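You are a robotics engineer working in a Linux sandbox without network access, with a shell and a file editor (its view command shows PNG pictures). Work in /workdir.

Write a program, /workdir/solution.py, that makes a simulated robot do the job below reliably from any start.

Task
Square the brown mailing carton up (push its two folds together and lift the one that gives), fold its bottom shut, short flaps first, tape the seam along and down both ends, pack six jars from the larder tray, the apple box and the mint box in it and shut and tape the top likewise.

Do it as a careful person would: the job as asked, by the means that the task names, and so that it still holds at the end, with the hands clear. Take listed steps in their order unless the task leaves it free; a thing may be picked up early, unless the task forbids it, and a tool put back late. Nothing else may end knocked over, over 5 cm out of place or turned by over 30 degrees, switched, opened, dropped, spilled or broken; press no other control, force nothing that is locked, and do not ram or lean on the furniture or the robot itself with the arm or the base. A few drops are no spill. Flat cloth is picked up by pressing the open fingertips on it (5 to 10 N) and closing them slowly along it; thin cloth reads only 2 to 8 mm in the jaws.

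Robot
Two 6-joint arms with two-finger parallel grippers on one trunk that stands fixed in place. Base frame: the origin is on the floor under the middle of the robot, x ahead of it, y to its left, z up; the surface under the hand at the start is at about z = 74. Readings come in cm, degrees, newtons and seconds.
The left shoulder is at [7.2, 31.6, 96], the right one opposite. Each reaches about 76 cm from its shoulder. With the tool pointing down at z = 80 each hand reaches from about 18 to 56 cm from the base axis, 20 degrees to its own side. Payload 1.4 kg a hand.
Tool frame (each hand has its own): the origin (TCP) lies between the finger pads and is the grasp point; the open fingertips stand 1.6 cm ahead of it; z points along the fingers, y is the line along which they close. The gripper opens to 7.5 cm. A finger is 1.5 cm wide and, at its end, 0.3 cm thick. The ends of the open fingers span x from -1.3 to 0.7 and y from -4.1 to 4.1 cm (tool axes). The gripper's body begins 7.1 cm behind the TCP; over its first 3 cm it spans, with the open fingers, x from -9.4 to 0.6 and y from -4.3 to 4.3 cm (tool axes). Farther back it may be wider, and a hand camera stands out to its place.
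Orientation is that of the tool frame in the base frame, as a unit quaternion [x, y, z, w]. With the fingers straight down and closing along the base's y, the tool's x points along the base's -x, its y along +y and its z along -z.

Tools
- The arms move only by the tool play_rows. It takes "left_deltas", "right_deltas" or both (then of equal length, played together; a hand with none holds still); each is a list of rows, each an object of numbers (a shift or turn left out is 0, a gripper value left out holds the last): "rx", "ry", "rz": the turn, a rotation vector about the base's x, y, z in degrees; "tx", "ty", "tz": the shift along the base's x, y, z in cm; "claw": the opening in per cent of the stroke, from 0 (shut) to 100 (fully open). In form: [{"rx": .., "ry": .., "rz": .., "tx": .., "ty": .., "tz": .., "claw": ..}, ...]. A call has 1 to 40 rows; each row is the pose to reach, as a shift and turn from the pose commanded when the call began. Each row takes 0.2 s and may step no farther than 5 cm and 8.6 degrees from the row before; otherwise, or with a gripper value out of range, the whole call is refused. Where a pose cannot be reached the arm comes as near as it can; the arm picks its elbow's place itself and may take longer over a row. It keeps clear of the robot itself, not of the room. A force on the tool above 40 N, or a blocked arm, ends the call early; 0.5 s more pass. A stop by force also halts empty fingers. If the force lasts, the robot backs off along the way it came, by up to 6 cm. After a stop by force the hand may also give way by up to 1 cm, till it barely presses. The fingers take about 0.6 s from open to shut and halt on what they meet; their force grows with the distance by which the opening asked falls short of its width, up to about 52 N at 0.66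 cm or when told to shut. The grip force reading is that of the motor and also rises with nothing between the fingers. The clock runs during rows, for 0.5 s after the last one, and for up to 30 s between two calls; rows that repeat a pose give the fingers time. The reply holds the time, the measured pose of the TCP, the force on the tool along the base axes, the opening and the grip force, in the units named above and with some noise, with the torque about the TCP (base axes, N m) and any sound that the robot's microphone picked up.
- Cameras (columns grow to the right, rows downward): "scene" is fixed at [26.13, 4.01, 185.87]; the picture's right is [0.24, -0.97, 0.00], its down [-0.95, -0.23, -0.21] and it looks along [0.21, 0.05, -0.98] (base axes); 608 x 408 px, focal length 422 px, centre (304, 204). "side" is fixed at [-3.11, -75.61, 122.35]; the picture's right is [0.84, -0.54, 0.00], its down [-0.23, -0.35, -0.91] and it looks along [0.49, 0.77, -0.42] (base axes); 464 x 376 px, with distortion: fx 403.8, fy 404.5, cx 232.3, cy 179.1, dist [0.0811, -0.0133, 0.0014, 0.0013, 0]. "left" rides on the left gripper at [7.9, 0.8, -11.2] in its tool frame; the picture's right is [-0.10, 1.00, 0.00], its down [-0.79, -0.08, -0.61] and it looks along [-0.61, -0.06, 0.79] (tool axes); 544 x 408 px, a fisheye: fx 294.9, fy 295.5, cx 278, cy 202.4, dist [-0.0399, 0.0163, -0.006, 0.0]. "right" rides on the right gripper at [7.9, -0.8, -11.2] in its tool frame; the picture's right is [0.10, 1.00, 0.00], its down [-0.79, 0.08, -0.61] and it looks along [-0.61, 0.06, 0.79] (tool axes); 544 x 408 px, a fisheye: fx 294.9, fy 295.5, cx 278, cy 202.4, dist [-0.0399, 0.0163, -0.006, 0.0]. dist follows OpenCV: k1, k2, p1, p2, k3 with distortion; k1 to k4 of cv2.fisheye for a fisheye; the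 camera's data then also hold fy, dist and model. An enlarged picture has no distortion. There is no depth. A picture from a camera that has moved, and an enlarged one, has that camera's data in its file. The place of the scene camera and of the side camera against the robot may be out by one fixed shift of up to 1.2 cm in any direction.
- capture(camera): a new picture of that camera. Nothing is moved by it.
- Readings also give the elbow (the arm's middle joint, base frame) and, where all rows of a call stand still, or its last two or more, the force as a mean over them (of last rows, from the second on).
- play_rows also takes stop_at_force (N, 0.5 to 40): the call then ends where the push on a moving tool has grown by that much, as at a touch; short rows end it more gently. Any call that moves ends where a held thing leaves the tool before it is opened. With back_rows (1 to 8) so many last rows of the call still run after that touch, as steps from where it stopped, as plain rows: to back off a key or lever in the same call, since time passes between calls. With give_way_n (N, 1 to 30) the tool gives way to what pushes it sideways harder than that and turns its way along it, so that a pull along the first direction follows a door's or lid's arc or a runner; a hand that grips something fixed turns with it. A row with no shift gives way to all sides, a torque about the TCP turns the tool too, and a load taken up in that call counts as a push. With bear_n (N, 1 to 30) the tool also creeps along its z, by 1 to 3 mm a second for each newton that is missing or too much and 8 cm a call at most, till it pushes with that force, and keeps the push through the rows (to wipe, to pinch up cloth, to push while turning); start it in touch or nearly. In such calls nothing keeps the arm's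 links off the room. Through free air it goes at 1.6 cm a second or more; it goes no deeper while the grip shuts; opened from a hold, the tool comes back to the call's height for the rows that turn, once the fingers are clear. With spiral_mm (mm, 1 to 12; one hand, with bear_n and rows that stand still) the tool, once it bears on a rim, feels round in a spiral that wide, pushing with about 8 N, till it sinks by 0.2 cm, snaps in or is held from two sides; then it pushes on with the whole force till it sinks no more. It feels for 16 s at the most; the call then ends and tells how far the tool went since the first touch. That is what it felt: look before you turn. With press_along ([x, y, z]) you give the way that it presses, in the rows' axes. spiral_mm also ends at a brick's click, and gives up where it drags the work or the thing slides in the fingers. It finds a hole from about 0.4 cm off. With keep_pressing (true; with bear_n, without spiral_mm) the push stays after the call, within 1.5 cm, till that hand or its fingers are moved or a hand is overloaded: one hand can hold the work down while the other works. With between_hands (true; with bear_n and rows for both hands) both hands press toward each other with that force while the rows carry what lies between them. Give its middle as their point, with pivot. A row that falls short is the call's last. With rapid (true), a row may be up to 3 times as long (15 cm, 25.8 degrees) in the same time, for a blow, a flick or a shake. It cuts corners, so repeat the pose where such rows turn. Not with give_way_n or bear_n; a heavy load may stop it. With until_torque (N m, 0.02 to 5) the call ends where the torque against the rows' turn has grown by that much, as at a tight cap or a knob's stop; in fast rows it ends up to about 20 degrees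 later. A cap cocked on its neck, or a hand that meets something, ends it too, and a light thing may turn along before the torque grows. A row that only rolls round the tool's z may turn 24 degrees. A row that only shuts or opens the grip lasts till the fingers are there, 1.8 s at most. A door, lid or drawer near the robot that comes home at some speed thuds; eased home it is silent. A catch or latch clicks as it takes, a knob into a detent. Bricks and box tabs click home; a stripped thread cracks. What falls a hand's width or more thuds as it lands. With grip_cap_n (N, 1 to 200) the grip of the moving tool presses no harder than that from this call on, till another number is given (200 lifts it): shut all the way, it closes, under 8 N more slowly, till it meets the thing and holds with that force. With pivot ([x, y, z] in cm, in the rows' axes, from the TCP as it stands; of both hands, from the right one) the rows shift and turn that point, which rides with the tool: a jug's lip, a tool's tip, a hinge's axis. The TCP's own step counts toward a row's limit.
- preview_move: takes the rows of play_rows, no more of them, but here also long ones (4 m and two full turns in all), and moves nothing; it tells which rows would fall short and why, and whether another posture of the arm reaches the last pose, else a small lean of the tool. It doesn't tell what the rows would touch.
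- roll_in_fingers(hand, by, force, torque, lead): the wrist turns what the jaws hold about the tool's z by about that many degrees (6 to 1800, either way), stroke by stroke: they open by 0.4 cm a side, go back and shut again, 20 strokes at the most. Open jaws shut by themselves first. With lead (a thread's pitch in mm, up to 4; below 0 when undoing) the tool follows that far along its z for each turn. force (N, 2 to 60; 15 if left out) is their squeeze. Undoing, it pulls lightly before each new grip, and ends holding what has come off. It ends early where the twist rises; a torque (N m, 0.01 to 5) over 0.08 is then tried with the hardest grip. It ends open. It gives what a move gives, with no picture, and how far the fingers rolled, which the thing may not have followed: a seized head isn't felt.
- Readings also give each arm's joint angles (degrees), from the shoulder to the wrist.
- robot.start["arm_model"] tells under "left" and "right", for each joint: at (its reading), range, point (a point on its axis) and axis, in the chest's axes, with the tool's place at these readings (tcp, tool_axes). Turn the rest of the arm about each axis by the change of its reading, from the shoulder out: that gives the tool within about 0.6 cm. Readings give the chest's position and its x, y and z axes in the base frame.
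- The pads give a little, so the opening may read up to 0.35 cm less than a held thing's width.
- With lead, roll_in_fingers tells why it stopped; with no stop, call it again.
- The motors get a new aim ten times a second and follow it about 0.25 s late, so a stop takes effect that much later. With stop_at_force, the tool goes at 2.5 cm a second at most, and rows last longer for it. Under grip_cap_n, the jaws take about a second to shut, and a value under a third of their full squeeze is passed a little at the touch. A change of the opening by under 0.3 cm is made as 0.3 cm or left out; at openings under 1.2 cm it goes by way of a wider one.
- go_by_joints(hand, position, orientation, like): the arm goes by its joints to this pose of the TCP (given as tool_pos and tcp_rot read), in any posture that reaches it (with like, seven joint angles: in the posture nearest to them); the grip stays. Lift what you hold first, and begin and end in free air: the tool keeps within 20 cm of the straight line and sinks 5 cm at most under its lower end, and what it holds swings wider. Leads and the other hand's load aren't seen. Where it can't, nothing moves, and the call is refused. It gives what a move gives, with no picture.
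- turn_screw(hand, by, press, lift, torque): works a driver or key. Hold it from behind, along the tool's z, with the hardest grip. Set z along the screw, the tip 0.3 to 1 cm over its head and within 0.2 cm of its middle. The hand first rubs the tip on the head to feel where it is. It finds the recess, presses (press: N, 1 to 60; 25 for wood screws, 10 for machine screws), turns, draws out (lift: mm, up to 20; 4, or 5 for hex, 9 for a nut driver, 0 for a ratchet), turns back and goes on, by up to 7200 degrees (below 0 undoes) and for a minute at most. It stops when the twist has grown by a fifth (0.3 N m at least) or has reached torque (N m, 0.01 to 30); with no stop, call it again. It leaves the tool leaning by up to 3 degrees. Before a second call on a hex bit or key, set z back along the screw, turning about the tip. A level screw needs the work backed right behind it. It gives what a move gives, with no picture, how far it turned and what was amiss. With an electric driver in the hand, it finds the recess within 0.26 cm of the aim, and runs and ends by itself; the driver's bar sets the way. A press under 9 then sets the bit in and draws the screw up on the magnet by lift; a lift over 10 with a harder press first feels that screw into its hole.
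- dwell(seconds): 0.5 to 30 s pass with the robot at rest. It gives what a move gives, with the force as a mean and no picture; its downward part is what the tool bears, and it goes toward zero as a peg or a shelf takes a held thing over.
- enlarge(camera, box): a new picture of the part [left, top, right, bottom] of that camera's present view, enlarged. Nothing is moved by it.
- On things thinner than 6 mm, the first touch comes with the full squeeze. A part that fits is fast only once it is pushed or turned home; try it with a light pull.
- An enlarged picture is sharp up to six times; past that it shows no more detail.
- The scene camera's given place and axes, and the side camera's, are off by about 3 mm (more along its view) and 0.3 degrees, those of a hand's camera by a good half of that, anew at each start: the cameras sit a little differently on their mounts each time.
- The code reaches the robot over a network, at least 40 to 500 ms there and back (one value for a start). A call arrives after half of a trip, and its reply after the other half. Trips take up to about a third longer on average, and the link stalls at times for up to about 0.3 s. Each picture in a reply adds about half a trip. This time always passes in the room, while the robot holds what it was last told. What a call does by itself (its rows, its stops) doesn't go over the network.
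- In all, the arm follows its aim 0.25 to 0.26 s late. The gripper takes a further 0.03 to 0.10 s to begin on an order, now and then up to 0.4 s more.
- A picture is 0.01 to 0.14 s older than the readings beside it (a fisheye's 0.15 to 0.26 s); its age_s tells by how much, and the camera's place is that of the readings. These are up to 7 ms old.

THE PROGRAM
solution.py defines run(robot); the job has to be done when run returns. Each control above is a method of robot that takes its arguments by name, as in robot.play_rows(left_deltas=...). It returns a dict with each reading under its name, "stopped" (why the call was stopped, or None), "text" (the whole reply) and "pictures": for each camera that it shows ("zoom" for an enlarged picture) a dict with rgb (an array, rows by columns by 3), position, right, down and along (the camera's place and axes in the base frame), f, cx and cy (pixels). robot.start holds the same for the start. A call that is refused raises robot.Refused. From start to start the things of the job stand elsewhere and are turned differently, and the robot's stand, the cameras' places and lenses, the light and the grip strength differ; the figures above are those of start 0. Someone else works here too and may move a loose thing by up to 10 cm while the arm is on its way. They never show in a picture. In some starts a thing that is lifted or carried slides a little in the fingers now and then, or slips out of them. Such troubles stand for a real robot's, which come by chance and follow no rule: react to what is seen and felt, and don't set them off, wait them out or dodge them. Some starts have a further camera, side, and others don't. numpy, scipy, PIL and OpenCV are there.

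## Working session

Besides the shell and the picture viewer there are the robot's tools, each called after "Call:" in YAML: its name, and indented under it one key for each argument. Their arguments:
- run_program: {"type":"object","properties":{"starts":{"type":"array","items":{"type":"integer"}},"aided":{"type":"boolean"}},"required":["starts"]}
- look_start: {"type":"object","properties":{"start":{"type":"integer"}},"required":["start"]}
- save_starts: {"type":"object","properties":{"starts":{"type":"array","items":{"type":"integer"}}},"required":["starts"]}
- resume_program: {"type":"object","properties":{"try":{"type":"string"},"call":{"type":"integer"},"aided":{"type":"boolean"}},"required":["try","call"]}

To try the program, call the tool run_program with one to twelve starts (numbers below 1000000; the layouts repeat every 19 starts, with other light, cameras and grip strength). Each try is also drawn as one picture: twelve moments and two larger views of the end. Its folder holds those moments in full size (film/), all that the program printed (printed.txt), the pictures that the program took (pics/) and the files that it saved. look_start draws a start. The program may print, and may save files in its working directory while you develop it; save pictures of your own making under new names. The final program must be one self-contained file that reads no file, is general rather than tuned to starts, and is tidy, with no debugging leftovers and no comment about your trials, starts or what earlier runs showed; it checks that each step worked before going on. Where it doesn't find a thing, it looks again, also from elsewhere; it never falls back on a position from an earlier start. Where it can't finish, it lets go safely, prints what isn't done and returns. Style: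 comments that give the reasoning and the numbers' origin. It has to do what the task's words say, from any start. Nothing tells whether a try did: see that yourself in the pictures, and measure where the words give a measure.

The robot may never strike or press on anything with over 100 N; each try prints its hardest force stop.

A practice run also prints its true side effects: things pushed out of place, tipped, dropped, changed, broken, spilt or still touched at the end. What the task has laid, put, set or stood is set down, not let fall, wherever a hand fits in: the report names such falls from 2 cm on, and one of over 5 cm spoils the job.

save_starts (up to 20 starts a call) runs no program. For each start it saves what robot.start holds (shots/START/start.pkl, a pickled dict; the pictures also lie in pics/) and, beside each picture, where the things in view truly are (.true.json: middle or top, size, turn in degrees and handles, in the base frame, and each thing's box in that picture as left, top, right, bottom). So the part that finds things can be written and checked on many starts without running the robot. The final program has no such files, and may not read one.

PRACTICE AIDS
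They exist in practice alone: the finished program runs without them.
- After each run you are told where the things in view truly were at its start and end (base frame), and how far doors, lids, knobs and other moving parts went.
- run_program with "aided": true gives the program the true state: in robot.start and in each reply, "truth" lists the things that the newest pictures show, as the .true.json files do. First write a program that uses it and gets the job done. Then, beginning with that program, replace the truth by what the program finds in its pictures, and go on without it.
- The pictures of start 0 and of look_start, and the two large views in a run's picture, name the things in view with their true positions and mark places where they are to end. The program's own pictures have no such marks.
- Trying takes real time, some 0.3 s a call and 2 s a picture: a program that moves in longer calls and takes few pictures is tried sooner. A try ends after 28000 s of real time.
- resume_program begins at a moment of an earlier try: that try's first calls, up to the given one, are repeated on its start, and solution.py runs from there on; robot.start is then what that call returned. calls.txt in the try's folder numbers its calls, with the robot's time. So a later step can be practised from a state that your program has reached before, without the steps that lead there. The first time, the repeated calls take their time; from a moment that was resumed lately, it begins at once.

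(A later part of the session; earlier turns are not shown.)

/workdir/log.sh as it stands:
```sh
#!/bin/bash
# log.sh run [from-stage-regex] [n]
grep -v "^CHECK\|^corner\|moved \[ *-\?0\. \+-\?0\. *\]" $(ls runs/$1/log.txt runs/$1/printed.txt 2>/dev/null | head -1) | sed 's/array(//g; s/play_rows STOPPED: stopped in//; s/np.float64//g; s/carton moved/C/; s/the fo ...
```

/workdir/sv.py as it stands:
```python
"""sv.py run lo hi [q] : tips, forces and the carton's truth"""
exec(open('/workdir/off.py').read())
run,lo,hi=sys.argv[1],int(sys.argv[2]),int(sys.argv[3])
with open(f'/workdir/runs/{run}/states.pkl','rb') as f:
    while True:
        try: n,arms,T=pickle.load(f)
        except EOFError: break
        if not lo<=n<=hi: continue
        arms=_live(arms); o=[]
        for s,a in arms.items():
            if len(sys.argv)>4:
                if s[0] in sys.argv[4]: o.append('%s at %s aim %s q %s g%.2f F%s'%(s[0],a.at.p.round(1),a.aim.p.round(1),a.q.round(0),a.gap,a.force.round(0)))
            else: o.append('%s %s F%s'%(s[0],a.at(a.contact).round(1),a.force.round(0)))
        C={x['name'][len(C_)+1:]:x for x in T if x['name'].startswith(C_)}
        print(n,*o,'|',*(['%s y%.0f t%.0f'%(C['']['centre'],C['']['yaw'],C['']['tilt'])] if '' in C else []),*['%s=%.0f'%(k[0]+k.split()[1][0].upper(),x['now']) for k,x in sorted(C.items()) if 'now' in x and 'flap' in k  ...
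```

Call:
run_program:
  starts: [2,28,25,39,24]
  aided: true

```text
start 2: the program ran to its end; ended at 498 s after 242 calls; force stops 0; side effects: none; picture: runs/058_start2/film.png
truly, at the start (base frame, cm): brown mailing carton middle [42.4, 0.3, 74.2], turned -110.0 degrees; jar middle [57.4, 30.7, 77.7], turned -90.0 degrees; brown mailing carton inside top [38.4, 1.7, 81.8], turned -110.0 degrees; jar middle [57.4, 22.3, 77.7], turned -81.0 degrees; jar middle [49.5, 30.7, 77.7], turned -81.0 degrees; jar middle [49.5, 22.3, 77.7], turned -99.0 degrees; jar middle [41.6, 30.7, 77.7], turned -99.0 degrees; jar middle [41.6, 22.3, 77.7], turned -90.0 degrees; apple box middle [43.8, -51.8, 77.6], turned -102.0 degrees; mint box middle [56.1, -49.3, 77.6], turned -58.0 degrees; brown mailing carton back bottom flap middle [29.1, -10.8, 75.1], turned to 0.0 degrees (shut 90.0, open 0.0); brown mailing carton back wall middle [37.1, -13.8, 75.1], turned to 178.0 degrees (shut 90.0, open 0.0); brown mailing carton right bottom flap middle [28.2, -14.2, 74.4], turned to -0.0 degrees (shut 90.0, open 0.0); brown mailing carton right wall middle [35.9, -17.1, 74.4], turned to 2.0 degrees (shut 90.0, open 0.0); brown mailing carton back top flap middle [45.2, -16.8, 75.1], turned to 0.0 degrees (shut 90.0, open 0.0); brown mailing carton right top flap middle [43.6, -19.9, 74.4], turned to -0.0 degrees (shut 90.0, open 0.0)
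truly, at the end (base frame, cm): brown mailing carton middle [47.0, 3.6, 86.6], turned -49.0 degrees; jar middle [57.4, 30.7, 77.7], turned -90.0 degrees; brown mailing carton inside top [52.6, 8.4, 91.3], turned -49.0 degrees; jar middle [57.6, 22.5, 77.7], turned -81.0 degrees; jar middle [49.5, 30.8, 77.7], turned -81.0 degrees; jar middle [51.3, 26.2, 77.7], turned -106.0 degrees; jar middle [41.6, 30.7, 77.7], turned -99.0 degrees; jar middle [41.6, 22.3, 77.7], turned -90.0 degrees; apple box middle [43.8, -51.8, 77.6], turned -102.0 degrees; mint box middle [56.1, -49.3, 77.6], turned -58.0 degrees; brown mailing carton front bottom flap middle [49.7, 5.8, 91.7], turned to 90.3 degrees (shut 90.0, open 0.0); brown mailing carton left bottom flap middle [47.8, 14.0, 91.7], turned to 90.0 degrees (shut 90.0, open 0.0); brown mailing carton front top flap middle [47.4, 4.3, 78.0], turned to 1.5 degrees (shut 90.0, open 0.0); brown mailing carton left wall middle [45.4, 17.1, 87.4], turned to 90.1 degrees (shut 90.0, open 0.0); brown mailing carton right bottom flap middle [57.4, 2.8, 91.4], turned to 90.0 degrees (shut 90.0, open 0.0); brown mailing carton back bottom flap middle [55.5, 10.9, 92.2], turned to 90.3 degrees (shut 90.0, open 0.0)
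truly, parts that move: brown mailing carton back bottom flap turns from 90 (shut) to 0 (open) degrees: 0 at the start, -11.8 to 90.4 on the way, 90.3 at the end; brown mailing carton back wall turns from 90 (shut) to 0 (open) degrees: 178 at the start, 45 to 178 on the way, 89.9 at the end; brown mailing carton right bottom flap turns from 90 (shut) to 0 (open) degrees: -0 at the start, -0 to 107.7 on the way, 90 at the end; brown mailing carton right wall turns from 90 (shut) to 0 (open) degrees: 2 at the start, 2 to 135 on the way, 90.1 at the end; brown mailing carton back top flap turns from 90 (shut) to 0 (open) degrees: 0 at the start, 0 to 0 on the way, 0 at the end; brown mailing carton right top flap turns from 90 (shut) to 0 (open) degrees: -0 at the start, -0 to -0 on the way, 0 at the end; brown mailing carton front top flap turns from 90 (shut) to 0 (open) degrees: 0 at the start, 0 to 1.5 on the way, 1.5 at the end; brown mailing carton left wall turns from 90 (shut) to 0 (open) degrees: 2 at the start, 2 to 135 on the way, 90.1 at the end
FAILED turn_over cannot get hold of the carton's flap

start 28: the program ran to its end; ended at 406 s after 222 calls; force stops 0; side effects: none; picture: runs/058_start28/film.png
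truly, at the start (base frame, cm): jar middle [59.5, 35.7, 77.7], turned -81.0 degrees; brown mailing carton inside top [48.2, 9.7, 81.8], turned -113.0 degrees; jar middle [67.4, 27.3, 77.7], turned -81.0 degrees; jar middle [67.4, 35.7, 77.7], turned -90.0 degrees; jar middle [51.6, 27.3, 77.7], turned -90.0 degrees; jar middle [51.6, 35.7, 77.7], turned -99.0 degrees; jar middle [59.5, 27.3, 77.7], turned -99.0 degrees; apple box middle [52.4, -44.8, 77.6], turned -84.0 degrees; mint box middle [67.8, -44.9, 77.6], turned -117.0 degrees; brown mailing carton right bottom flap middle [37.3, -5.8, 74.4], turned to -0.0 degrees (shut 90.0, open 0.0); brown mailing carton back bottom flap middle [38.3, -2.4, 75.1], turned to 0.0 degrees (shut 90.0, open 0.0); brown mailing carton back wall middle [46.3, -5.8, 75.1], turned to 178.0 degrees (shut 90.0, open 0.0); brown mailing carton front bottom flap middle [44.1, 11.4, 74.2], turned to 0.0 degrees (shut 90.0, open 0.0); brown mailing carton back top flap middle [54.2, -9.1, 75.1], turned to 0.0 degrees (shut 90.0, open 0.0); brown mailing carton left bottom flap middle [45.8, 14.5, 74.8], turned to 0.0 degrees (shut 90.0, open 0.0); brown mailing carton left wall middle [53.4, 11.3, 74.8], turned to 2.0 degrees (shut 90.0, open 0.0)
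truly, at the end (base frame, cm): brown mailing carton middle [49.4, 6.6, 86.4], turned -39.0 degrees; jar middle [59.5, 35.7, 77.7], turned -81.0 degrees; brown mailing carton inside top [54.0, 12.2, 91.3], turned -39.0 degrees; jar middle [67.4, 27.3, 77.7], turned -81.0 degrees; jar middle [67.4, 35.7, 77.7], turned -90.0 degrees; jar middle [51.4, 28.4, 77.7], turned -92.0 degrees; jar middle [51.6, 35.7, 77.7], turned -99.0 degrees; jar middle [59.5, 27.3, 77.7], turned -99.0 degrees; apple box middle [52.4, -44.8, 77.6], turned -84.0 degrees; mint box middle [67.8, -44.9, 77.6], turned -117.0 degrees; brown mailing carton front bottom flap middle [51.6, 9.2, 91.5], turned to 90.3 degrees (shut 90.0, open 0.0); brown mailing carton left bottom flap middle [48.5, 16.5, 91.5], turned to 90.0 degrees (shut 90.0, open 0.0); brown mailing carton left wall middle [45.9, 19.4, 87.1], turned to 87.4 degrees (shut 90.0, open 0.0); brown mailing carton front top flap middle [49.9, 7.2, 77.8], turned to 1.0 degrees (shut 90.0, open 0.0); brown mailing carton back bottom flap middle [57.0, 14.7, 92.2], turned to 90.3 degrees (shut 90.0, open 0.0); brown mailing carton left top flap middle [46.4, 19.9, 78.9], turned to 1.4 degrees (shut 90.0, open 0.0)
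truly, parts that move: brown mailing carton right bottom flap turns from 90 (shut) to 0 (open) degrees: -0 at the start, -0 to 109.1 on the way, 90 at the end; brown mailing carton back bottom flap turns from 90 (shut) to 0 (open) degrees: 0 at the start, -10.5 to 90.4 on the way, 90.3 at the end; brown mailing carton back wall turns from 90 (shut) to 0 (open) degrees: 178 at the start, 45 to 178 on the way, 92.5 at the end; brown mailing carton front bottom flap turns from 90 (shut) to 0 (open) degrees: 0 at the start, -0.8 to 90.3 on the way, 90.3 at the end; brown mailing carton back top flap turns from 90 (shut) to 0 (open) degrees: 0 at the start, 0 to 0 on the way, 0 at the end; brown mailing carton left bottom flap turns from 90 (shut) to 0 (open) degrees: 0 at the start, 0 to 107.5 on the way, 90 at the end; brown mailing carton left wall turns from 90 (shut) to 0 (open) degrees: 2 at the start, 2 to 103.4 on the way, 87.4 at the end; brown mailing carton right top flap turns from 90 (shut) to 0 (open) degrees: -0 at the start, -0 to -0 on the way, 0 at the end
FAILED turn_over cannot get hold of the carton's flap

start 25: the program ran to its end; ended at 457 s after 211 calls; force stops 0; side effects: none; picture: runs/058_start25/film.png
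truly, at the start (base frame, cm): brown mailing carton middle [42.8, -9.6, 74.2], turned -96.0 degrees; jar middle [49.5, 25.7, 77.7], turned -81.0 degrees; brown mailing carton inside top [38.6, -9.1, 81.9], turned -96.0 degrees; jar middle [49.5, 17.3, 77.7], turned -99.0 degrees; jar middle [57.4, 17.3, 77.7], turned -81.0 degrees; jar middle [41.6, 17.3, 77.7], turned -90.0 degrees; jar middle [41.6, 25.7, 77.7], turned -99.0 degrees; jar middle [57.4, 25.7, 77.7], turned -90.0 degrees; apple box middle [43.9, -52.3, 77.6], turned -83.0 degrees; mint box middle [55.2, -54.7, 77.6], turned -69.0 degrees; brown mailing carton front bottom flap middle [34.2, -8.6, 74.2], turned to 0.0 degrees (shut 90.0, open 0.0); brown mailing carton left bottom flap middle [35.0, -5.2, 74.9], turned to 0.0 degrees (shut 90.0, open 0.0); brown mailing carton back bottom flap middle [32.6, -23.5, 75.1], turned to 0.0 degrees (shut 90.0, open 0.0); brown mailing carton left wall middle [43.2, -6.1, 74.9], turned to 2.0 degrees (shut 90.0, open 0.0); brown mailing carton right bottom flap middle [32.6, -27.1, 74.4], turned to -0.0 degrees (shut 90.0, open 0.0); brown mailing carton back wall middle [41.1, -24.5, 75.1], turned to 178.0 degrees (shut 90.0, open 0.0)
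truly, at the end (base frame, cm): brown mailing carton middle [51.5, 0.2, 86.6], turned -33.0 degrees; jar middle [49.5, 25.7, 77.7], turned -81.0 degrees; brown mailing carton inside top [55.5, 6.3, 91.4], turned -33.0 degrees; jar middle [53.2, 22.3, 77.7], turned -91.0 degrees; jar middle [58.3, 19.2, 77.7], turned -88.0 degrees; jar middle [41.6, 17.3, 77.7], turned -90.0 degrees; jar middle [41.6, 25.7, 77.7], turned -99.0 degrees; jar middle [57.4, 25.7, 77.7], turned -90.0 degrees; apple box middle [43.9, -52.3, 77.6], turned -83.0 degrees; mint box middle [55.2, -54.7, 77.6], turned -69.0 degrees; brown mailing carton front bottom flap middle [53.4, 3.1, 91.7], turned to 90.2 degrees (shut 90.0, open 0.0); brown mailing carton left bottom flap middle [49.3, 10.2, 91.8], turned to 89.9 degrees (shut 90.0, open 0.0); brown mailing carton left wall middle [46.3, 12.7, 87.5], turned to 89.3 degrees (shut 90.0, open 0.0); brown mailing carton front top flap middle [51.7, 1.0, 78.0], turned to 1.3 degrees (shut 90.0, open 0.0); brown mailing carton back bottom flap middle [57.7, 9.5, 92.3], turned to 90.2 degrees (shut 90.0, open 0.0); brown mailing carton left top flap middle [46.5, 13.3, 79.3], turned to 1.4 degrees (shut 90.0, open 0.0)
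truly, parts that move: brown mailing carton front bottom flap turns from 90 (shut) to 0 (open) degrees: 0 at the start, 0 to 90.3 on the way, 90.2 at the end; brown mailing carton left bottom flap turns from 90 (shut) to 0 (open) degrees: 0 at the start, 0 to 98.9 on the way, 89.9 at the end; brown mailing carton back bottom flap turns from 90 (shut) to 0 (open) degrees: 0 at the start, -11.4 to 90.4 on the way, 90.2 at the end; brown mailing carton left wall turns from 90 (shut) to 0 (open) degrees: 2 at the start, 2 to 103.3 on the way, 89.3 at the end; brown mailing carton right bottom flap turns from 90 (shut) to 0 (open) degrees: -0 at the start, -0 to 108.4 on the way, 89.9 at the end; brown mailing carton back wall turns from 90 (shut) to 0 (open) degrees: 178 at the start, 45 to 178 on the way, 90.7 at the end; brown mailing carton right wall turns from 90 (shut) to 0 (open) degrees: 2 at the start, 2 to 135 on the way, 89.3 at the end; brown mailing carton right top flap turns from 90 (shut) to 0 (open) degrees: -0 at the start, -0 to -0 on the way, -0 at the end
FAILED turn_over cannot get hold of the carton's flap

start 39: the program ran to its end; ended at 354 s after 184 calls; force stops 0; side effects: none; picture: runs/058_start39/film.png
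truly, at the start (base frame, cm): brown mailing carton middle [49.0, -10.9, 74.2], turned -113.0 degrees; jar middle [46.6, 17.3, 77.7], turned -90.0 degrees; brown mailing carton inside top [45.1, -9.3, 81.9], turned -113.0 degrees; jar middle [62.4, 17.3, 77.7], turned -81.0 degrees; jar middle [62.4, 25.7, 77.7], turned -90.0 degrees; jar middle [46.6, 25.7, 77.7], turned -99.0 degrees; jar middle [54.5, 25.7, 77.7], turned -81.0 degrees; jar middle [54.5, 17.3, 77.7], turned -99.0 degrees; apple box middle [48.6, -54.3, 77.6], turned -89.0 degrees; mint box middle [64.2, -55.4, 77.6], turned -102.0 degrees; brown mailing carton back bottom flap middle [35.2, -21.4, 75.1], turned to 0.0 degrees (shut 90.0, open 0.0); brown mailing carton right bottom flap middle [34.2, -24.8, 74.4], turned to -0.0 degrees (shut 90.0, open 0.0); brown mailing carton front bottom flap middle [41.0, -7.6, 74.2], turned to 0.0 degrees (shut 90.0, open 0.0); brown mailing carton left bottom flap middle [42.7, -4.5, 74.9], turned to 0.0 degrees (shut 90.0, open 0.0); brown mailing carton back wall middle [43.2, -24.8, 75.1], turned to 178.0 degrees (shut 90.0, open 0.0); brown mailing carton right wall middle [41.8, -28.0, 74.4], turned to 2.0 degrees (shut 90.0, open 0.0)
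truly, at the end (base frame, cm): brown mailing carton middle [49.2, -3.2, 86.4], turned -29.0 degrees; jar middle [46.8, 20.7, 77.7], turned -79.0 degrees; brown mailing carton inside top [52.8, 3.1, 91.3], turned -29.0 degrees; jar middle [62.4, 17.3, 77.7], turned -81.0 degrees; jar middle [62.4, 25.7, 77.7], turned -90.0 degrees; jar middle [46.6, 25.7, 77.7], turned -99.0 degrees; jar middle [54.5, 25.7, 77.7], turned -81.0 degrees; jar middle [54.7, 17.5, 77.7], turned -99.0 degrees; apple box middle [48.6, -54.3, 77.6], turned -89.0 degrees; mint box middle [64.2, -55.4, 77.6], turned -102.0 degrees; red tape gun middle [35.7, -50.3, 76.9], turned 39.0 degrees; brown mailing carton left wall middle [42.9, 9.1, 87.1], turned to 92.1 degrees (shut 90.0, open 0.0); brown mailing carton left bottom flap middle [46.2, 7.0, 91.5], turned to 89.6 degrees (shut 90.0, open 0.0); brown mailing carton left top flap middle [43.4, 9.7, 78.9], turned to 1.5 degrees (shut 90.0, open 0.0); larder tray middle [54.5, 21.5, 74.7], turned -90.0 degrees
truly, parts that move: brown mailing carton back bottom flap turns from 90 (shut) to 0 (open) degrees: 0 at the start, -11.2 to 90.4 on the way, 85.2 at the end; brown mailing carton right bottom flap turns from 90 (shut) to 0 (open) degrees: -0 at the start, -0 to 107.7 on the way, 89.7 at the end; brown mailing carton front bottom flap turns from 90 (shut) to 0 (open) degrees: 0 at the start, -0.2 to 90.3 on the way, 88.8 at the end; brown mailing carton left bottom flap turns from 90 (shut) to 0 (open) degrees: 0 at the start, 0 to 105.3 on the way, 89.6 at the end; brown mailing carton back wall turns from 90 (shut) to 0 (open) degrees: 178 at the start, 45 to 178 on the way, 87.6 at the end; brown mailing carton right wall turns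 from 90 (shut) to 0 (open) degrees: 2 at the start, 2 to 135 on the way, 92.1 at the end; brown mailing carton back top flap turns from 90 (shut) to 0 (open) degrees: 0.3 at the start, 0.3 to 0.3 on the way, 0.3 at the end; brown mailing carton front top flap turns from 90 (shut) to 0 (open) degrees: 0 at the start, 0 to 1.4 on the way, 1.4 at the end
FAILED tape the tape does not hold the flaps

start 24: the program ran to its end; ended at 386 s after 187 calls; force stops 0; side effects: pc carton back bottom is still touched; pc gun is still touched; picture: runs/058_start24/film.png
truly, at the start (base frame, cm): jar middle [62.4, 45.7, 77.7], turned -90.0 degrees; brown mailing carton inside top [45.4, 19.0, 81.8], turned -90.0 degrees; jar middle [54.5, 45.7, 77.7], turned -81.0 degrees; jar middle [46.6, 45.7, 77.7], turned -99.0 degrees; jar middle [54.5, 37.3, 77.7], turned -99.0 degrees; jar middle [46.6, 37.3, 77.7], turned -90.0 degrees; jar middle [62.4, 37.3, 77.7], turned -81.0 degrees; apple box middle [47.6, -33.5, 77.6], turned -109.0 degrees; mint box middle [61.1, -35.3, 77.6], turned -93.0 degrees; brown mailing carton back bottom flap middle [40.9, 4.0, 75.1], turned to 0.0 degrees (shut 90.0, open 0.0); brown mailing carton right bottom flap middle [41.3, 0.5, 74.4], turned to -0.0 degrees (shut 90.0, open 0.0); brown mailing carton back wall middle [49.6, 4.0, 75.1], turned to 178.0 degrees (shut 90.0, open 0.0); brown mailing carton right wall middle [49.6, 0.5, 74.4], turned to 2.0 degrees (shut 90.0, open 0.0); brown mailing carton front bottom flap middle [41.0, 19.0, 74.2], turned to 0.0 degrees (shut 90.0, open 0.0); brown mailing carton left bottom flap middle [41.4, 22.5, 74.8], turned to 0.0 degrees (shut 90.0, open 0.0); brown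 mailing carton right top flap middle [57.8, 0.5, 74.4], turned to -0.0 degrees (shut 90.0, open 0.0)
truly, at the end (base frame, cm): brown mailing carton middle [36.6, 28.3, 95.7], turned 17.0 degrees; jar middle [62.4, 45.7, 77.7], turned -90.0 degrees; brown mailing carton inside top [32.6, 35.8, 93.7], turned 17.0 degrees; jar middle [54.5, 45.7, 77.7], turned -81.0 degrees; jar middle [46.6, 45.7, 77.7], turned -99.0 degrees; jar middle [54.5, 37.3, 77.7], turned -99.0 degrees; jar middle [46.6, 37.3, 77.7], turned -90.0 degrees; jar middle [62.4, 37.3, 77.7], turned -81.0 degrees; apple box middle [56.0, -38.1, 75.7], turned -135.0 degrees; mint box middle [61.7, -35.5, 77.6], turned -80.0 degrees; brown mailing carton left bottom flap middle [27.1, 34.5, 98.6], turned to 86.6 degrees (shut 90.0, open 0.0); red tape gun middle [34.3, -40.1, 76.9], turned 69.0 degrees; brown mailing carton back bottom flap middle [29.9, 41.4, 92.8], turned to 40.8 degrees (shut 90.0, open 0.0); brown mailing carton front bottom flap middle [36.2, 35.8, 98.0], turned to 51.0 degrees (shut 90.0, open 0.0); brown mailing carton left wall middle [23.4, 29.8, 98.5], turned to 90.4 degrees (shut 90.0, open 0.0); brown mailing carton back wall middle [26.7, 36.4, 87.3], turned to 89.6 degrees (shut 90.0, open 0.0)
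truly, parts that move: brown mailing carton back bottom flap turns from 90 (shut) to 0 (open) degrees: 0 at the start, -21.2 to 90.4 on the way, 40.8 at the end; brown mailing carton right bottom flap turns from 90 (shut) to 0 (open) degrees: -0 at the start, -0 to 107.4 on the way, 85.6 at the end; brown mailing carton back wall turns from 90 (shut) to 0 (open) degrees: 178 at the start, 45 to 178 on the way, 89.6 at the end; brown mailing carton right wall turns from 90 (shut) to 0 (open) degrees: 2 at the start, 2 to 135 on the way, 87.5 at the end; brown mailing carton front bottom flap turns from 90 (shut) to 0 (open) degrees: 0 at the start, -0.3 to 90.3 on the way, 51 at the end; brown mailing carton left bottom flap turns from 90 (shut) to 0 (open) degrees: 0 at the start, 0 to 103.9 on the way, 86.6 at the end; brown mailing carton right top flap turns from 90 (shut) to 0 (open) degrees: -0 at the start, -0 to -0 on the way, -0 at the end; brown mailing carton left wall turns from 90 (shut) to 0 (open) degrees: 2 at the start, 2 to 101.2 on the way, 90.4 at the end
FAILED tape something is in the way of the gun
```

```bash
cd /workdir; for s in 2 28 25; do echo "## $s"; ./log.sh 058_start$s "===== 7" 12; done; echo; ./log.sh 058_start39 "===== 5" 50; ./log.sh 058_start24 "===== 5" 50
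```

```text
## 2
===== 7 turn_over call 204 t 412
[206] 415s C [-0.  0.  0.] -0.0 at [52.4 11.2] 147 flaps [90, None, 90, 90] skew 0 fit 1.4
  [207] LIMIT right room -134.9 at row 21/23 [63.4  -4.39 91.79] [ 13.  73.  22.  87.  34. -30.]
[208] 421s C [ 0.  -0.1  0. ] 0.2 at [52.5 11.3] 147 flaps [90, 90, None, 90] skew 0 fit 1.0
  [209] LIMIT right room -127.4 at row 0/3 [62.91 -2.94 89.84] [ 14.  75.  22.  83.  34. -28.]
  [210] LIMIT right room -111.0 at row 0/3 [61.49  0.23 85.93] [ 17.  78.  22.  76.  34. -23.]
  [211] LIMIT right room -103.5 at row 0/5 [60.65  0.77 85.93] [ 18.  78.  22.  76.  33. -21.]
  [212] LIMIT right room -116.2 at row 6/7 [60.65  0.77 92.63] [ 19.  72.  22.  86.  30. -20.]
  [213] LIMIT right room -102.2 at row 0/25 [59.91 -0.12 92.63] [ 18.  72.  22.  85.  30. -19.]
[220] 448s C [  9.2   0.  -13.2] 9.7 at [56.1 10.8] 125 flaps [-1, None, None, None] skew 0 fit 18.3
[222] 456s C [-0.2  0.   2.6] 1.2 at [54.   9.1] 126 flaps [None, None, 2, None] skew 0 fit 18.3
[224] 458s C [ 0.  0. -0.] 0.0 at [54.   9.1] 126 flaps [None, None, 2, None] skew 0 fit 18.3
## 28
===== 7 turn_over call 186 t 334
[188] 336s C [0.1 0.1 0. ] -0.3 at [52.5 10.3] 142 flaps [90, None, 90, 90] skew -2 fit 1.4
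  [189] LIMIT right room -107.5 at row 21/23 [62.12 -6.16 91.79] [ 11.  73.  21.  82.  32. -21.]
[190] 342s C [ 0.1 -0.2  0. ] 1.3 at [52.6 10.5] 143 flaps [90, 90, None, 90] skew -2 fit 0.7
  [191] LIMIT right room -102.6 at row 0/3 [61.82 -4.59 89.84] [ 12.  75.  21.  79.  32. -19.]
  [192] LIMIT right room -92.3 at row 0/3 [60.82 -1.14 85.93] [ 16.  78.  21.  71.  32. -15.]
  [193] LIMIT right room -85.1 at row 0/5 [60.02 -0.53 85.93] [ 17.  78.  21.  72.  31. -13.]
  [194] LIMIT right room -98.3 at row 6/7 [60.02 -0.53 92.63] [ 17.  72.  21.  81.  28. -12.]
  [195] LIMIT right room -84.8 at row 0/24 [59.27 -1.41 92.63] [ 17.  72.  21.  80.  28. -11.]
[202] 365s C [ 10.3   0.  -12.9] 7.1 at [55.3 11.6] 122 flaps [1, None, None, None] skew -3 fit 18.3
[204] 372s C [ 0.1  0.  -0.6] 2.6 at [55.8 12. ] 125 flaps [1, None, 1, None] skew -3 fit 18.3
[210] 384s C [ 0.  0. -0.] 0.0 at [55.8 12. ] 125 flaps [1, None, 1, None] skew -3 fit 18.3
## 25
===== 7 turn_over call 175 t 374
[177] 377s C [-0.   0.2  0. ] -0.7 at [53.1  8. ] 148 flaps [90, None, 90, 90] skew -1 fit 1.5
  [178] LIMIT right room -184.8 at row 22/24 [64.36 -7.32 91.79] [ 10.  74.  22.  98.  35. -39.]
[179] 386s C [ 0.1 -0.1  0. ] 0.3 at [53.1  8.2] 148 flaps [90, 90, None, 90] skew -1 fit 1.2
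  [180] LIMIT right room -176.9 at row 0/3 [63.83 -5.87 89.84] [ 11.  76.  22.  95.  35. -37.]
  [181] LIMIT right room -159.3 at row 0/3 [62.34 -2.7  85.93] [ 14.  79.  22.  88.  35. -33.]
  [182] LIMIT right room -151.3 at row 0/5 [61.49 -2.17 85.93] [ 15.  79.  22.  89.  34. -31.]
  [183] LIMIT right room -163.0 at row 6/7 [61.49 -2.17 92.63] [ 16.  73.  22.  99.  31. -30.]
  [184] LIMIT right room -147.6 at row 0/23 [60.63 -3.   92.63] [ 15.  73.  22.  97.  31. -28.]
[191] 412s C [  5.2   0.  -12. ] 15.7 at [56.7  6.6] 131 flaps [1, None, None, None] skew -1 fit 10.1
[193] 418s C [ 0.2  0.  -0.2] 1.6 at [56.6  6.9] 132 flaps [1, None, 1, None] skew -1 fit 18.4
[199] 431s C [ 0.  0. -0.] 0.0 at [56.6  6.9] 132 flaps [1, None, 1, None] skew -1 fit 18.4

===== 5 fold call 106 t 189
[108] 195s C [ 0. -0.  0.] 0.0 at [42.1 -7.1] 126 flaps [None, 0, 0, 1] skew -0 fit 0.0
[112] 205s C [ 0.6 -0.1  0. ] 0.1 at [41.7 -6.6] 126 flaps [0, 59, 0, 1] skew 0 fit 0.0
[114] 212s C [ 0. -0.  0.] -0.2 at [41.7 -6.6] 126 flaps [0, 59, 0, 1] skew -0 fit 0.0
[118] 221s C [-1.7 -0.1  0. ] 1.5 at [42.9 -7.9] 128 flaps [57, 59, 0, 1] skew 1 fit 0.2
[122] 230s C [0.3 0.  0. ] -1.2 at [42.6 -7.6] 126 flaps [97, 90, 0, 1] skew 0 fit 0.1
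  [125]  row 9 (left hand): the held thing left the tool; the commanded pose is now the 
  [125] | the right forearm leant on something, up to 6 N
  [126]  row 3 (left hand): the held thing left the tool; the commanded pose is now the 
[128] 239s C [0.  0.2 0. ] 0.2 at [42.4 -7.7] 127 flaps [99, 93, 52, 1] skew -1 fit 0.1
[131] 247s C [-0.  -0.1  0. ] 1.2 at [42.5 -7.7] 128 flaps [90, 90, 90, 0] skew -1 fit 0.2
[137] 255s C [ 0.  -0.4  0. ] -0.2 at [42.8 -7.5] 128 flaps [90, 90, 90, 0] skew -1 fit 0.2
[141] 262s C [ 0.  -1.1  0. ] 0.0 at [43.7 -6.8] 128 flaps [90, 90, 90, 43] skew -1 fit 0.2
===== 6 tape call 145 t 270
[147] 277s search gun fisheye ('moved', [0.62, 0.23])) ('err', [ 0.06, -0.42,  0.  ]), 1.4)
[152] 284s C [-0.   0.5  0. ] -0.3 at [43.3 -7.1] 127 flaps [90, None, 90, 90] skew -2 fit 0.2
[154] 290s C [0. 0. 0.] -0.0 at [43.3 -7.1] 127 flaps [90, None, 90, 90] skew -2 fit 0.2
[155] 292s roller [-13.54  -0.17  -4.87]
[156] 294s roller [-12.46   0.06  -5.02]
  [157] | heard: rip
[157] 296s roller [-12.04   0.03  -0.94]
[158] 299s roller [-10.16  -0.19   1.98]
  [159] | heard: rip
[159] 301s roller [-10.07  -0.01   1.28]
[160] 303s roller [-3.26 -0.17  1.28]
  [165] | heard: snap
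[165] 316s roller [9.62 0.25 1.06]
[166] 319s roller [13.28 -0.17 -1.31]
[167] 321s roller [12.32  0.24 -1.46]
[168] 323s roller [12.36  0.33 -5.42]
[169] 324s roller [12.33  0.21 -5.19]
[170] 325s roller [12.49  0.03 -5.09]
[171] 327s roller [12.89 -0.3  -4.73]
[172] 329s roller [16.09 -0.06 -5.1 ]
[175] 338s roller [-6.33 -0.22  6.09]
[182] 353s C [  2.6 -14.5   0. ] 24.3 at [53.2  3.8] 152 flaps [90, None, None, None] skew 2 fit 0.7
FAILED tape the tape does not hold the flaps
[184] T : C [49.2, -3.2, 86.4] yaw -29 tilt 85; leftB=90; leftT=2; leftW=92; red tape gun [35.7, -50.3, 76.9] yaw 39 tilt 0
===== 5 fold call 111 t 214
[113] 219s C [ 0. -0.  0.] 0.0 at [41.8 -7. ] 126 flaps [None, 0, -1, 0] skew 1 fit 0.1
[117] 230s C [ 0.7 -0.1  0. ] 0.1 at [41.5 -6.4] 126 flaps [0, 59, -1, 0] skew 2 fit 0.0
[119] 237s C [0. 0. 0.] -1.0 at [41.5 -6.4] 125 flaps [0, 59, -1, 0] skew -2 fit 0.3
[123] 247s C [-1.4 -0.   0. ] -0.3 at [42.3 -7.6] 125 flaps [56, 59, -1, 0] skew -2 fit 0.3
[127] 256s C [0.1 0.1 0. ] -0.2 at [42.2 -7.6] 125 flaps [98, 91, -1, 0] skew -2 fit 0.3
  [130]  row 9 (left hand): the held thing left the tool; the commanded pose is now the 
  [131]  row 3 (left hand): the held thing left the tool; the commanded pose is now the 
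[133] 266s C [0.1 0.3 0. ] 0.6 at [42.  -7.6] 125 flaps [99, 92, 51, 0] skew -2 fit 0.3
[136] 274s C [ 0.  -0.2  0. ] 2.3 at [42.1 -7.5] 127 flaps [90, 90, 90, 0] skew -2 fit 0.4
[142] 283s C [ 0.  -0.4  0. ] 0.0 at [42.4 -7.2] 127 flaps [90, 90, 90, 0] skew -2 fit 0.4
[146] 291s C [ 0.  -0.9  0. ] -0.0 at [43.1 -6.7] 127 flaps [90, 90, 90, 42] skew -2 fit 0.4
===== 6 tape call 150 t 300
[152] 306s search gun fisheye ('moved', [0.21, 0.06])) ('err', [-0.42, -0.24,  0.  ]), 0.9)
[157] 313s C [-0.   0.7  0. ] -0.6 at [42.5 -7.1] 127 flaps [90, None, 90, 90] skew -2 fit 0.4
[159] 320s C [0. 0. 0.] -0.1 at [42.5 -7.1] 127 flaps [90, None, 90, 90] skew -2 fit 0.4
[160] 322s roller [-13.24   0.21  -5.23]
[161] 324s roller [-6.83  2.04 -5.  ]
[162] 326s roller [-6.4   1.97 -1.03]
[163] 330s roller [-10.02  -0.02   1.63]
[164] 331s roller [-8.97  2.69 -1.97]
[165] 334s roller [-1.95  3.16 -2.22]
[170] 347s roller [ 8.76  3.04 -1.8 ]
[171] 351s roller [9.88 1.15 1.13]
[172] 352s roller [10.75  1.08  0.84]
[173] 353s roller [11.65  0.86  0.16]
[174] 354s roller [12.19  0.79 -0.19]
[175] 356s roller [ 7.05 -0.23 -2.05]
[176] 358s roller [ 7.22 -0.2  -1.74]
[177] 360s roller [ 7.2  -0.35 -3.04]
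[178] 361s roller [ 7.49 -0.44 -4.33]
[179] 363s roller [ 7.52 -0.48 -5.05]
[180] 365s roller [ 9.52  0.12 -4.25]
[183] 374s roller [-6.13 -2.3   5.84]
  [185]  row 5 (right hand): changed by as much as was asked; the 
FAILED tape something is in the way of the gun
[187] T : C [36.6, 28.3, 95.7] yaw 17 tilt 124; backB=41; backW=90; frontB=51; leftB=87; leftW=90; red tape gun [34.3, -40.1, 76.9] yaw 69 tilt 1
```

```bash
cd /workdir && python3 sv.py 058_start39 158 177 l | cut -c1-190; python3 sv.py 058_start24 144 163 l | cut -c1-190; grep -n "\[14[6-9]\]\|\[15[0-9]\]" runs/058_start24/log.txt | cut -c1-200
```

```text
158 l at [39. -0. 92.] aim [39.4 -0.5 92.6] q [ 39.   9. 127.  -9.  79.  -8.] g4.65 F[ 0. -0. 24.] | [36.8, -11.8, 86.4] y-51 t90 bB=90 fB=90 lB=90
159 l at [39. -0. 92.] aim [39.4 -0.5 92.6] q [ 39.   9. 127.  -9.  79.  -8.] g4.65 F[ 0.  0. 23.] | [36.8, -11.8, 86.4] y-51 t90 bB=90 fB=90 lB=90
160 l at [39. -0. 92.] aim [39.4 -0.5 92.6] q [ 39.   9. 127.  -9.  79.  -8.] g4.65 F[ 1. -0. 24.] | [36.8, -11.8, 86.4] y-51 t90 bB=90 fB=90 lB=90
161 l at [39.3 -0.5 95.1] aim [39.4 -0.5 95.1] q [ 39.   6. 122.  -5.  79.  -8.] g4.65 F[-0.  1. -0.] | [36.8, -11.8, 86.4] y-51 t90 bB=90 fB=90 lB=90
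162 l at [42.9  5.1 94.2] aim [42.9  5.1 94.1] q [13. 36. 92. 32. 27. 33.] g0.00 F[-0.  0.  1.] | [36.8, -11.8, 86.4] y-51 t90 bB=90 fB=90 lB=90
163 l at [42.8  5.  92.3] aim [42.9  5.1 92.1] q [13. 37. 94. 28. 27. 33.] g0.00 F[0. 0. 1.] | [36.8, -11.8, 86.4] y-51 t90 bB=90 fB=90 lB=90
164 l at [42.8  4.9 92.2] aim [42.9  5.1 92.1] q [13. 38. 94. 28. 28. 32.] g0.00 F[-1.  2. 21.] | [36.8, -11.8, 86.4] y-51 t90 bB=90 fB=90 lB=90
165 l at [42.9  4.9 92.2] aim [42.9  5.1 92.1] q [13. 38. 94. 28. 28. 32.] g0.00 F[-2.  0. 21.] | [36.8, -11.8, 86.4] y-51 t90 bB=90 fB=90 lB=90
166 l at [42.9  4.9 92.2] aim [42.9  5.1 92.1] q [13. 38. 94. 28. 28. 32.] g0.00 F[-2.  0. 22.] | [36.8, -11.8, 86.4] y-51 t90 bB=90 fB=90 lB=90
167 l at [42.9  4.9 92.2] aim [42.9  5.1 92.1] q [13. 38. 94. 28. 28. 32.] g0.00 F[-2.  0. 21.] | [37.5, -12.6, 86.4] y-51 t90 bB=90 fB=90 lB=90
168 l at [42.9  4.9 92.2] aim [42.9  5.1 92.1] q [13. 38. 94. 28. 28. 32.] g0.00 F[-0. -0. 22.] | [37.5, -12.6, 86.4] y-51 t90 bB=90 fB=90 lB=90
169 l at [42.9  4.9 92.2] aim [42.9  5.1 92.1] q [13. 38. 94. 28. 28. 32.] g0.00 F[-2.  1. 20.] | [37.5, -12.6, 86.4] y-51 t90 bB=90 fB=90 lB=90
170 l at [42.9  4.9 92.2] aim [42.9  5.1 92.1] q [13. 38. 94. 28. 28. 32.] g0.00 F[ 0.  0. 21.] | [37.6, -12.5, 86.4] y-51 t90 bB=90 fB=90 lB=90
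171 l at [43.   5.  92.2] aim [42.9  5.1 92.1] q [13. 38. 94. 28. 28. 32.] g0.00 F[ 0.  0. 20.] | [37.6, -12.5, 86.4] y-51 t90 bB=90 fB=90 lB=90
172 l at [42.9  5.  92.2] aim [42.9  5.1 92.1] q [13. 38. 94. 28. 28. 32.] g0.00 F[-0.  0. 21.] | [37.6, -12.5, 86.4] y-51 t90 bB=90 fB=90 lB=90
173 l at [42.8  5.1 94.2] aim [42.9  5.1 94.6] q [13. 36. 91. 33. 28. 33.] g0.00 F[-0.  1. -2.] | [38.2, -12.1, 86.4] y-51 t82 bB=86 fB=89 lB=90
174 l at [ 26.8  41.8 100.2] aim [ 27.  42. 100.] q [-29. -11. 108.  68.  88. -10.] g0.00 F[ 1. -0. -0.] | [49.2, -3.2, 86.4] y-29 t85 bB=85 fB=89 lB=90 lT=2
175 l at [ 26.8  41.8 100.2] aim [ 27.  42. 100.] q [-29. -11. 108.  68.  88. -10.] g0.00 F[ 1.  1. -0.] | [49.2, -3.2, 86.4] y-29 t85 bB=85 fB=89 lB=90 rB=90
176 l at [ 26.8  41.8 100.2] aim [ 27.  42. 100.] q [-29. -11. 108.  68.  88. -10.] g0.00 F[1. 1. 0.] | [49.2, -3.2, 86.4] y-29 t85 lB=90 lT=2
177 l at [ 26.8  41.8 100.2] aim [ 27.  42. 100.] q [-29. -11. 108.  68.  88. -10.] g0.00 F[-0.  0.  1.] | [49.2, -3.2, 86.4] y-29 t85 lB=90 lT=2
144 l at [31.9 -5.4 97. ] aim [32.1 -5.5 97.1] q [ 39.   8. 128. -20.  53.  37.] g3.60 F[ 0. -1.  5.] | [35.6, -12.4, 86.4] y-51 t90 bB=90 fB=-0 lB=90 rB=90
145 l at [36.1 -2.1 95.2] aim [36.6 -2.1 95.1] q [ 30.  14. 126. -22.  44.  32.] g2.27 F[-1.  0.  6.] | [36.4, -11.8, 86.3] y-51 t90 bB=90 fB=42 lB=90 rB=90
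146 l at [36.1 -2.1 95.2] aim [36.6 -2.1 95.1] q [ 30.  14. 126. -22.  44.  32.] g2.27 F[-1.  0.  6.] | [36.3, -11.8, 86.3] y-51 t90 bB=90 fB=42 lB=90 rB=90
147 l at [38.6 -0.3 92.6] aim [38.8 -0.4 92.6] q [ 41.   7. 127. -11.  79.  -8.] g4.64 F[ 0. -1.  8.] | [36.4, -11.7, 86.4] y-51 t90 bB=90 fB=90 lB=90 rB=90
148 l at [38.3 -0.  91.8] aim [38.8 -0.4 92.6] q [ 41.   8. 127.  -9.  80.  -8.] g4.64 F[ 1. -0. 25.] | [36.4, -11.7, 86.4] y-51 t90 bB=90 fB=90 lB=90 rB=90
149 l at [38.5 -0.1 91.9] aim [38.8 -0.4 92.6] q [ 41.   8. 127.  -9.  80.  -8.] g4.64 F[-1.  1. 24.] | [35.9, -12.2, 86.4] y-51 t90 bB=90 fB=90 lB=90 rB=90
150 l at [38.5 -0.1 91.9] aim [38.8 -0.4 92.6] q [ 41.   8. 127.  -9.  80.  -8.] g4.64 F[-0.  0. 26.] | [35.9, -12.2, 86.4] y-51 t90 bB=90 fB=90 lB=90 rB=90
151 l at [38.5 -0.1 91.9] aim [38.8 -0.4 92.6] q [ 41.   8. 127.  -9.  80.  -8.] g4.64 F[ 1. -1. 24.] | [35.9, -12.2, 86.4] y-51 t90 bB=90 fB=90 lB=90
152 l at [38.5 -0.1 91.9] aim [38.8 -0.4 92.6] q [ 41.   8. 127.  -9.  80.  -8.] g4.64 F[ 1. -1. 24.] | [35.9, -12.2, 86.4] y-51 t90 bB=90 fB=90 lB=90
153 l at [38.5 -0.1 91.9] aim [38.8 -0.4 92.6] q [ 41.   8. 127.  -9.  80.  -8.] g4.64 F[ 0. -1. 24.] | [35.9, -12.2, 86.4] y-51 t90 bB=90 fB=90 lB=90
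154 l at [38.5 -0.1 91.9] aim [38.8 -0.4 92.6] q [ 41.   8. 127.  -9.  80.  -8.] g4.64 F[ 0. -1. 25.] | [35.9, -12.2, 86.4] y-51 t90 bB=90 fB=90 lB=90
155 l at [38.5 -0.1 91.9] aim [38.8 -0.4 92.6] q [ 41.   8. 127.  -9.  80.  -8.] g4.64 F[ 0. -0. 25.] | [35.9, -12.2, 86.4] y-51 t90 bB=90 fB=90 lB=90
156 l at [38.5 -0.1 91.9] aim [38.8 -0.4 92.6] q [ 41.   8. 127.  -9.  80.  -8.] g4.64 F[-0.  0. 25.] | [35.8, -12.2, 86.4] y-51 t90 bB=90 fB=90 lB=90
157 l at [38.5 -0.1 91.9] aim [38.8 -0.4 92.6] q [ 41.   8. 127.  -9.  80.  -8.] g4.64 F[-0.  0. 25.] | [35.8, -12.2, 86.4] y-51 t90 bB=90 fB=90 lB=90
158 l at [38.5 -0.1 91.9] aim [38.8 -0.4 92.6] q [ 41.   8. 127.  -9.  80.  -8.] g4.64 F[ 0.  0. 25.] | [35.8, -12.2, 86.4] y-51 t90 bB=90 fB=90 lB=90
159 l at [38.5 -0.1 91.9] aim [38.8 -0.4 92.6] q [ 41.   8. 127.  -9.  80.  -8.] g4.64 F[ 0.  0. 25.] | [35.8, -12.2, 86.4] y-51 t90 bB=90 fB=90 lB=90
160 l at [38.5 -0.1 91.9] aim [38.8 -0.4 92.6] q [ 41.   8. 127.  -9.  80.  -8.] g4.64 F[ 1. -1. 24.] | [35.8, -12.2, 86.4] y-51 t90 bB=90 fB=90 lB=90
161 l at [38.5 -0.1 91.9] aim [38.8 -0.4 92.6] q [ 41.   8. 127.  -9.  80.  -8.] g4.64 F[ 1.  0. 24.] | [35.5, -12.4, 86.4] y-51 t90 bB=90 fB=90 lB=90
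162 l at [38.5 -0.1 91.9] aim [38.8 -0.4 92.6] q [ 41.   8. 127.  -9.  80.  -8.] g4.64 F[-0.  2. 25.] | [35.5, -12.5, 86.4] y-51 t90 bB=90 fB=90 lB=90
163 l at [38.5 -0.1 91.9] aim [38.8 -0.4 92.6] q [ 41.   8. 127.  -9.  80.  -8.] g4.64 F[ 1. -0. 24.] | [35.5, -12.5, 86.4] y-51 t90 bB=90 fB=90 lB=90
37:[146] 291s carton moved [ 0.  -0.9  0. ] -0.0 at [43.1 -6.7] 127 flaps [90, 90, 90, 42] skew -2 fit 0.4 F [-1.  0.  6.] [ 0. -0. 20.]
40:[152] 306s search gun fisheye ('moved', array([0.21, 0.06])) ('err', array([-0.42, -0.24,  0.  ]), 0.9)
41:[157] 313s carton moved [-0.   0.7  0. ] -0.6 at [42.5 -7.1] 127 flaps [90, None, 90, 90] skew -2 fit 0.4 F [-0.  0. 25.] [-0.  1. -5.]
42:[159] 320s carton moved [0. 0. 0.] -0.1 at [42.5 -7.1] 127 flaps [90, None, 90, 90] skew -2 fit 0.4 F [ 0.  0. 25.] [-2.  1. -4.]
```

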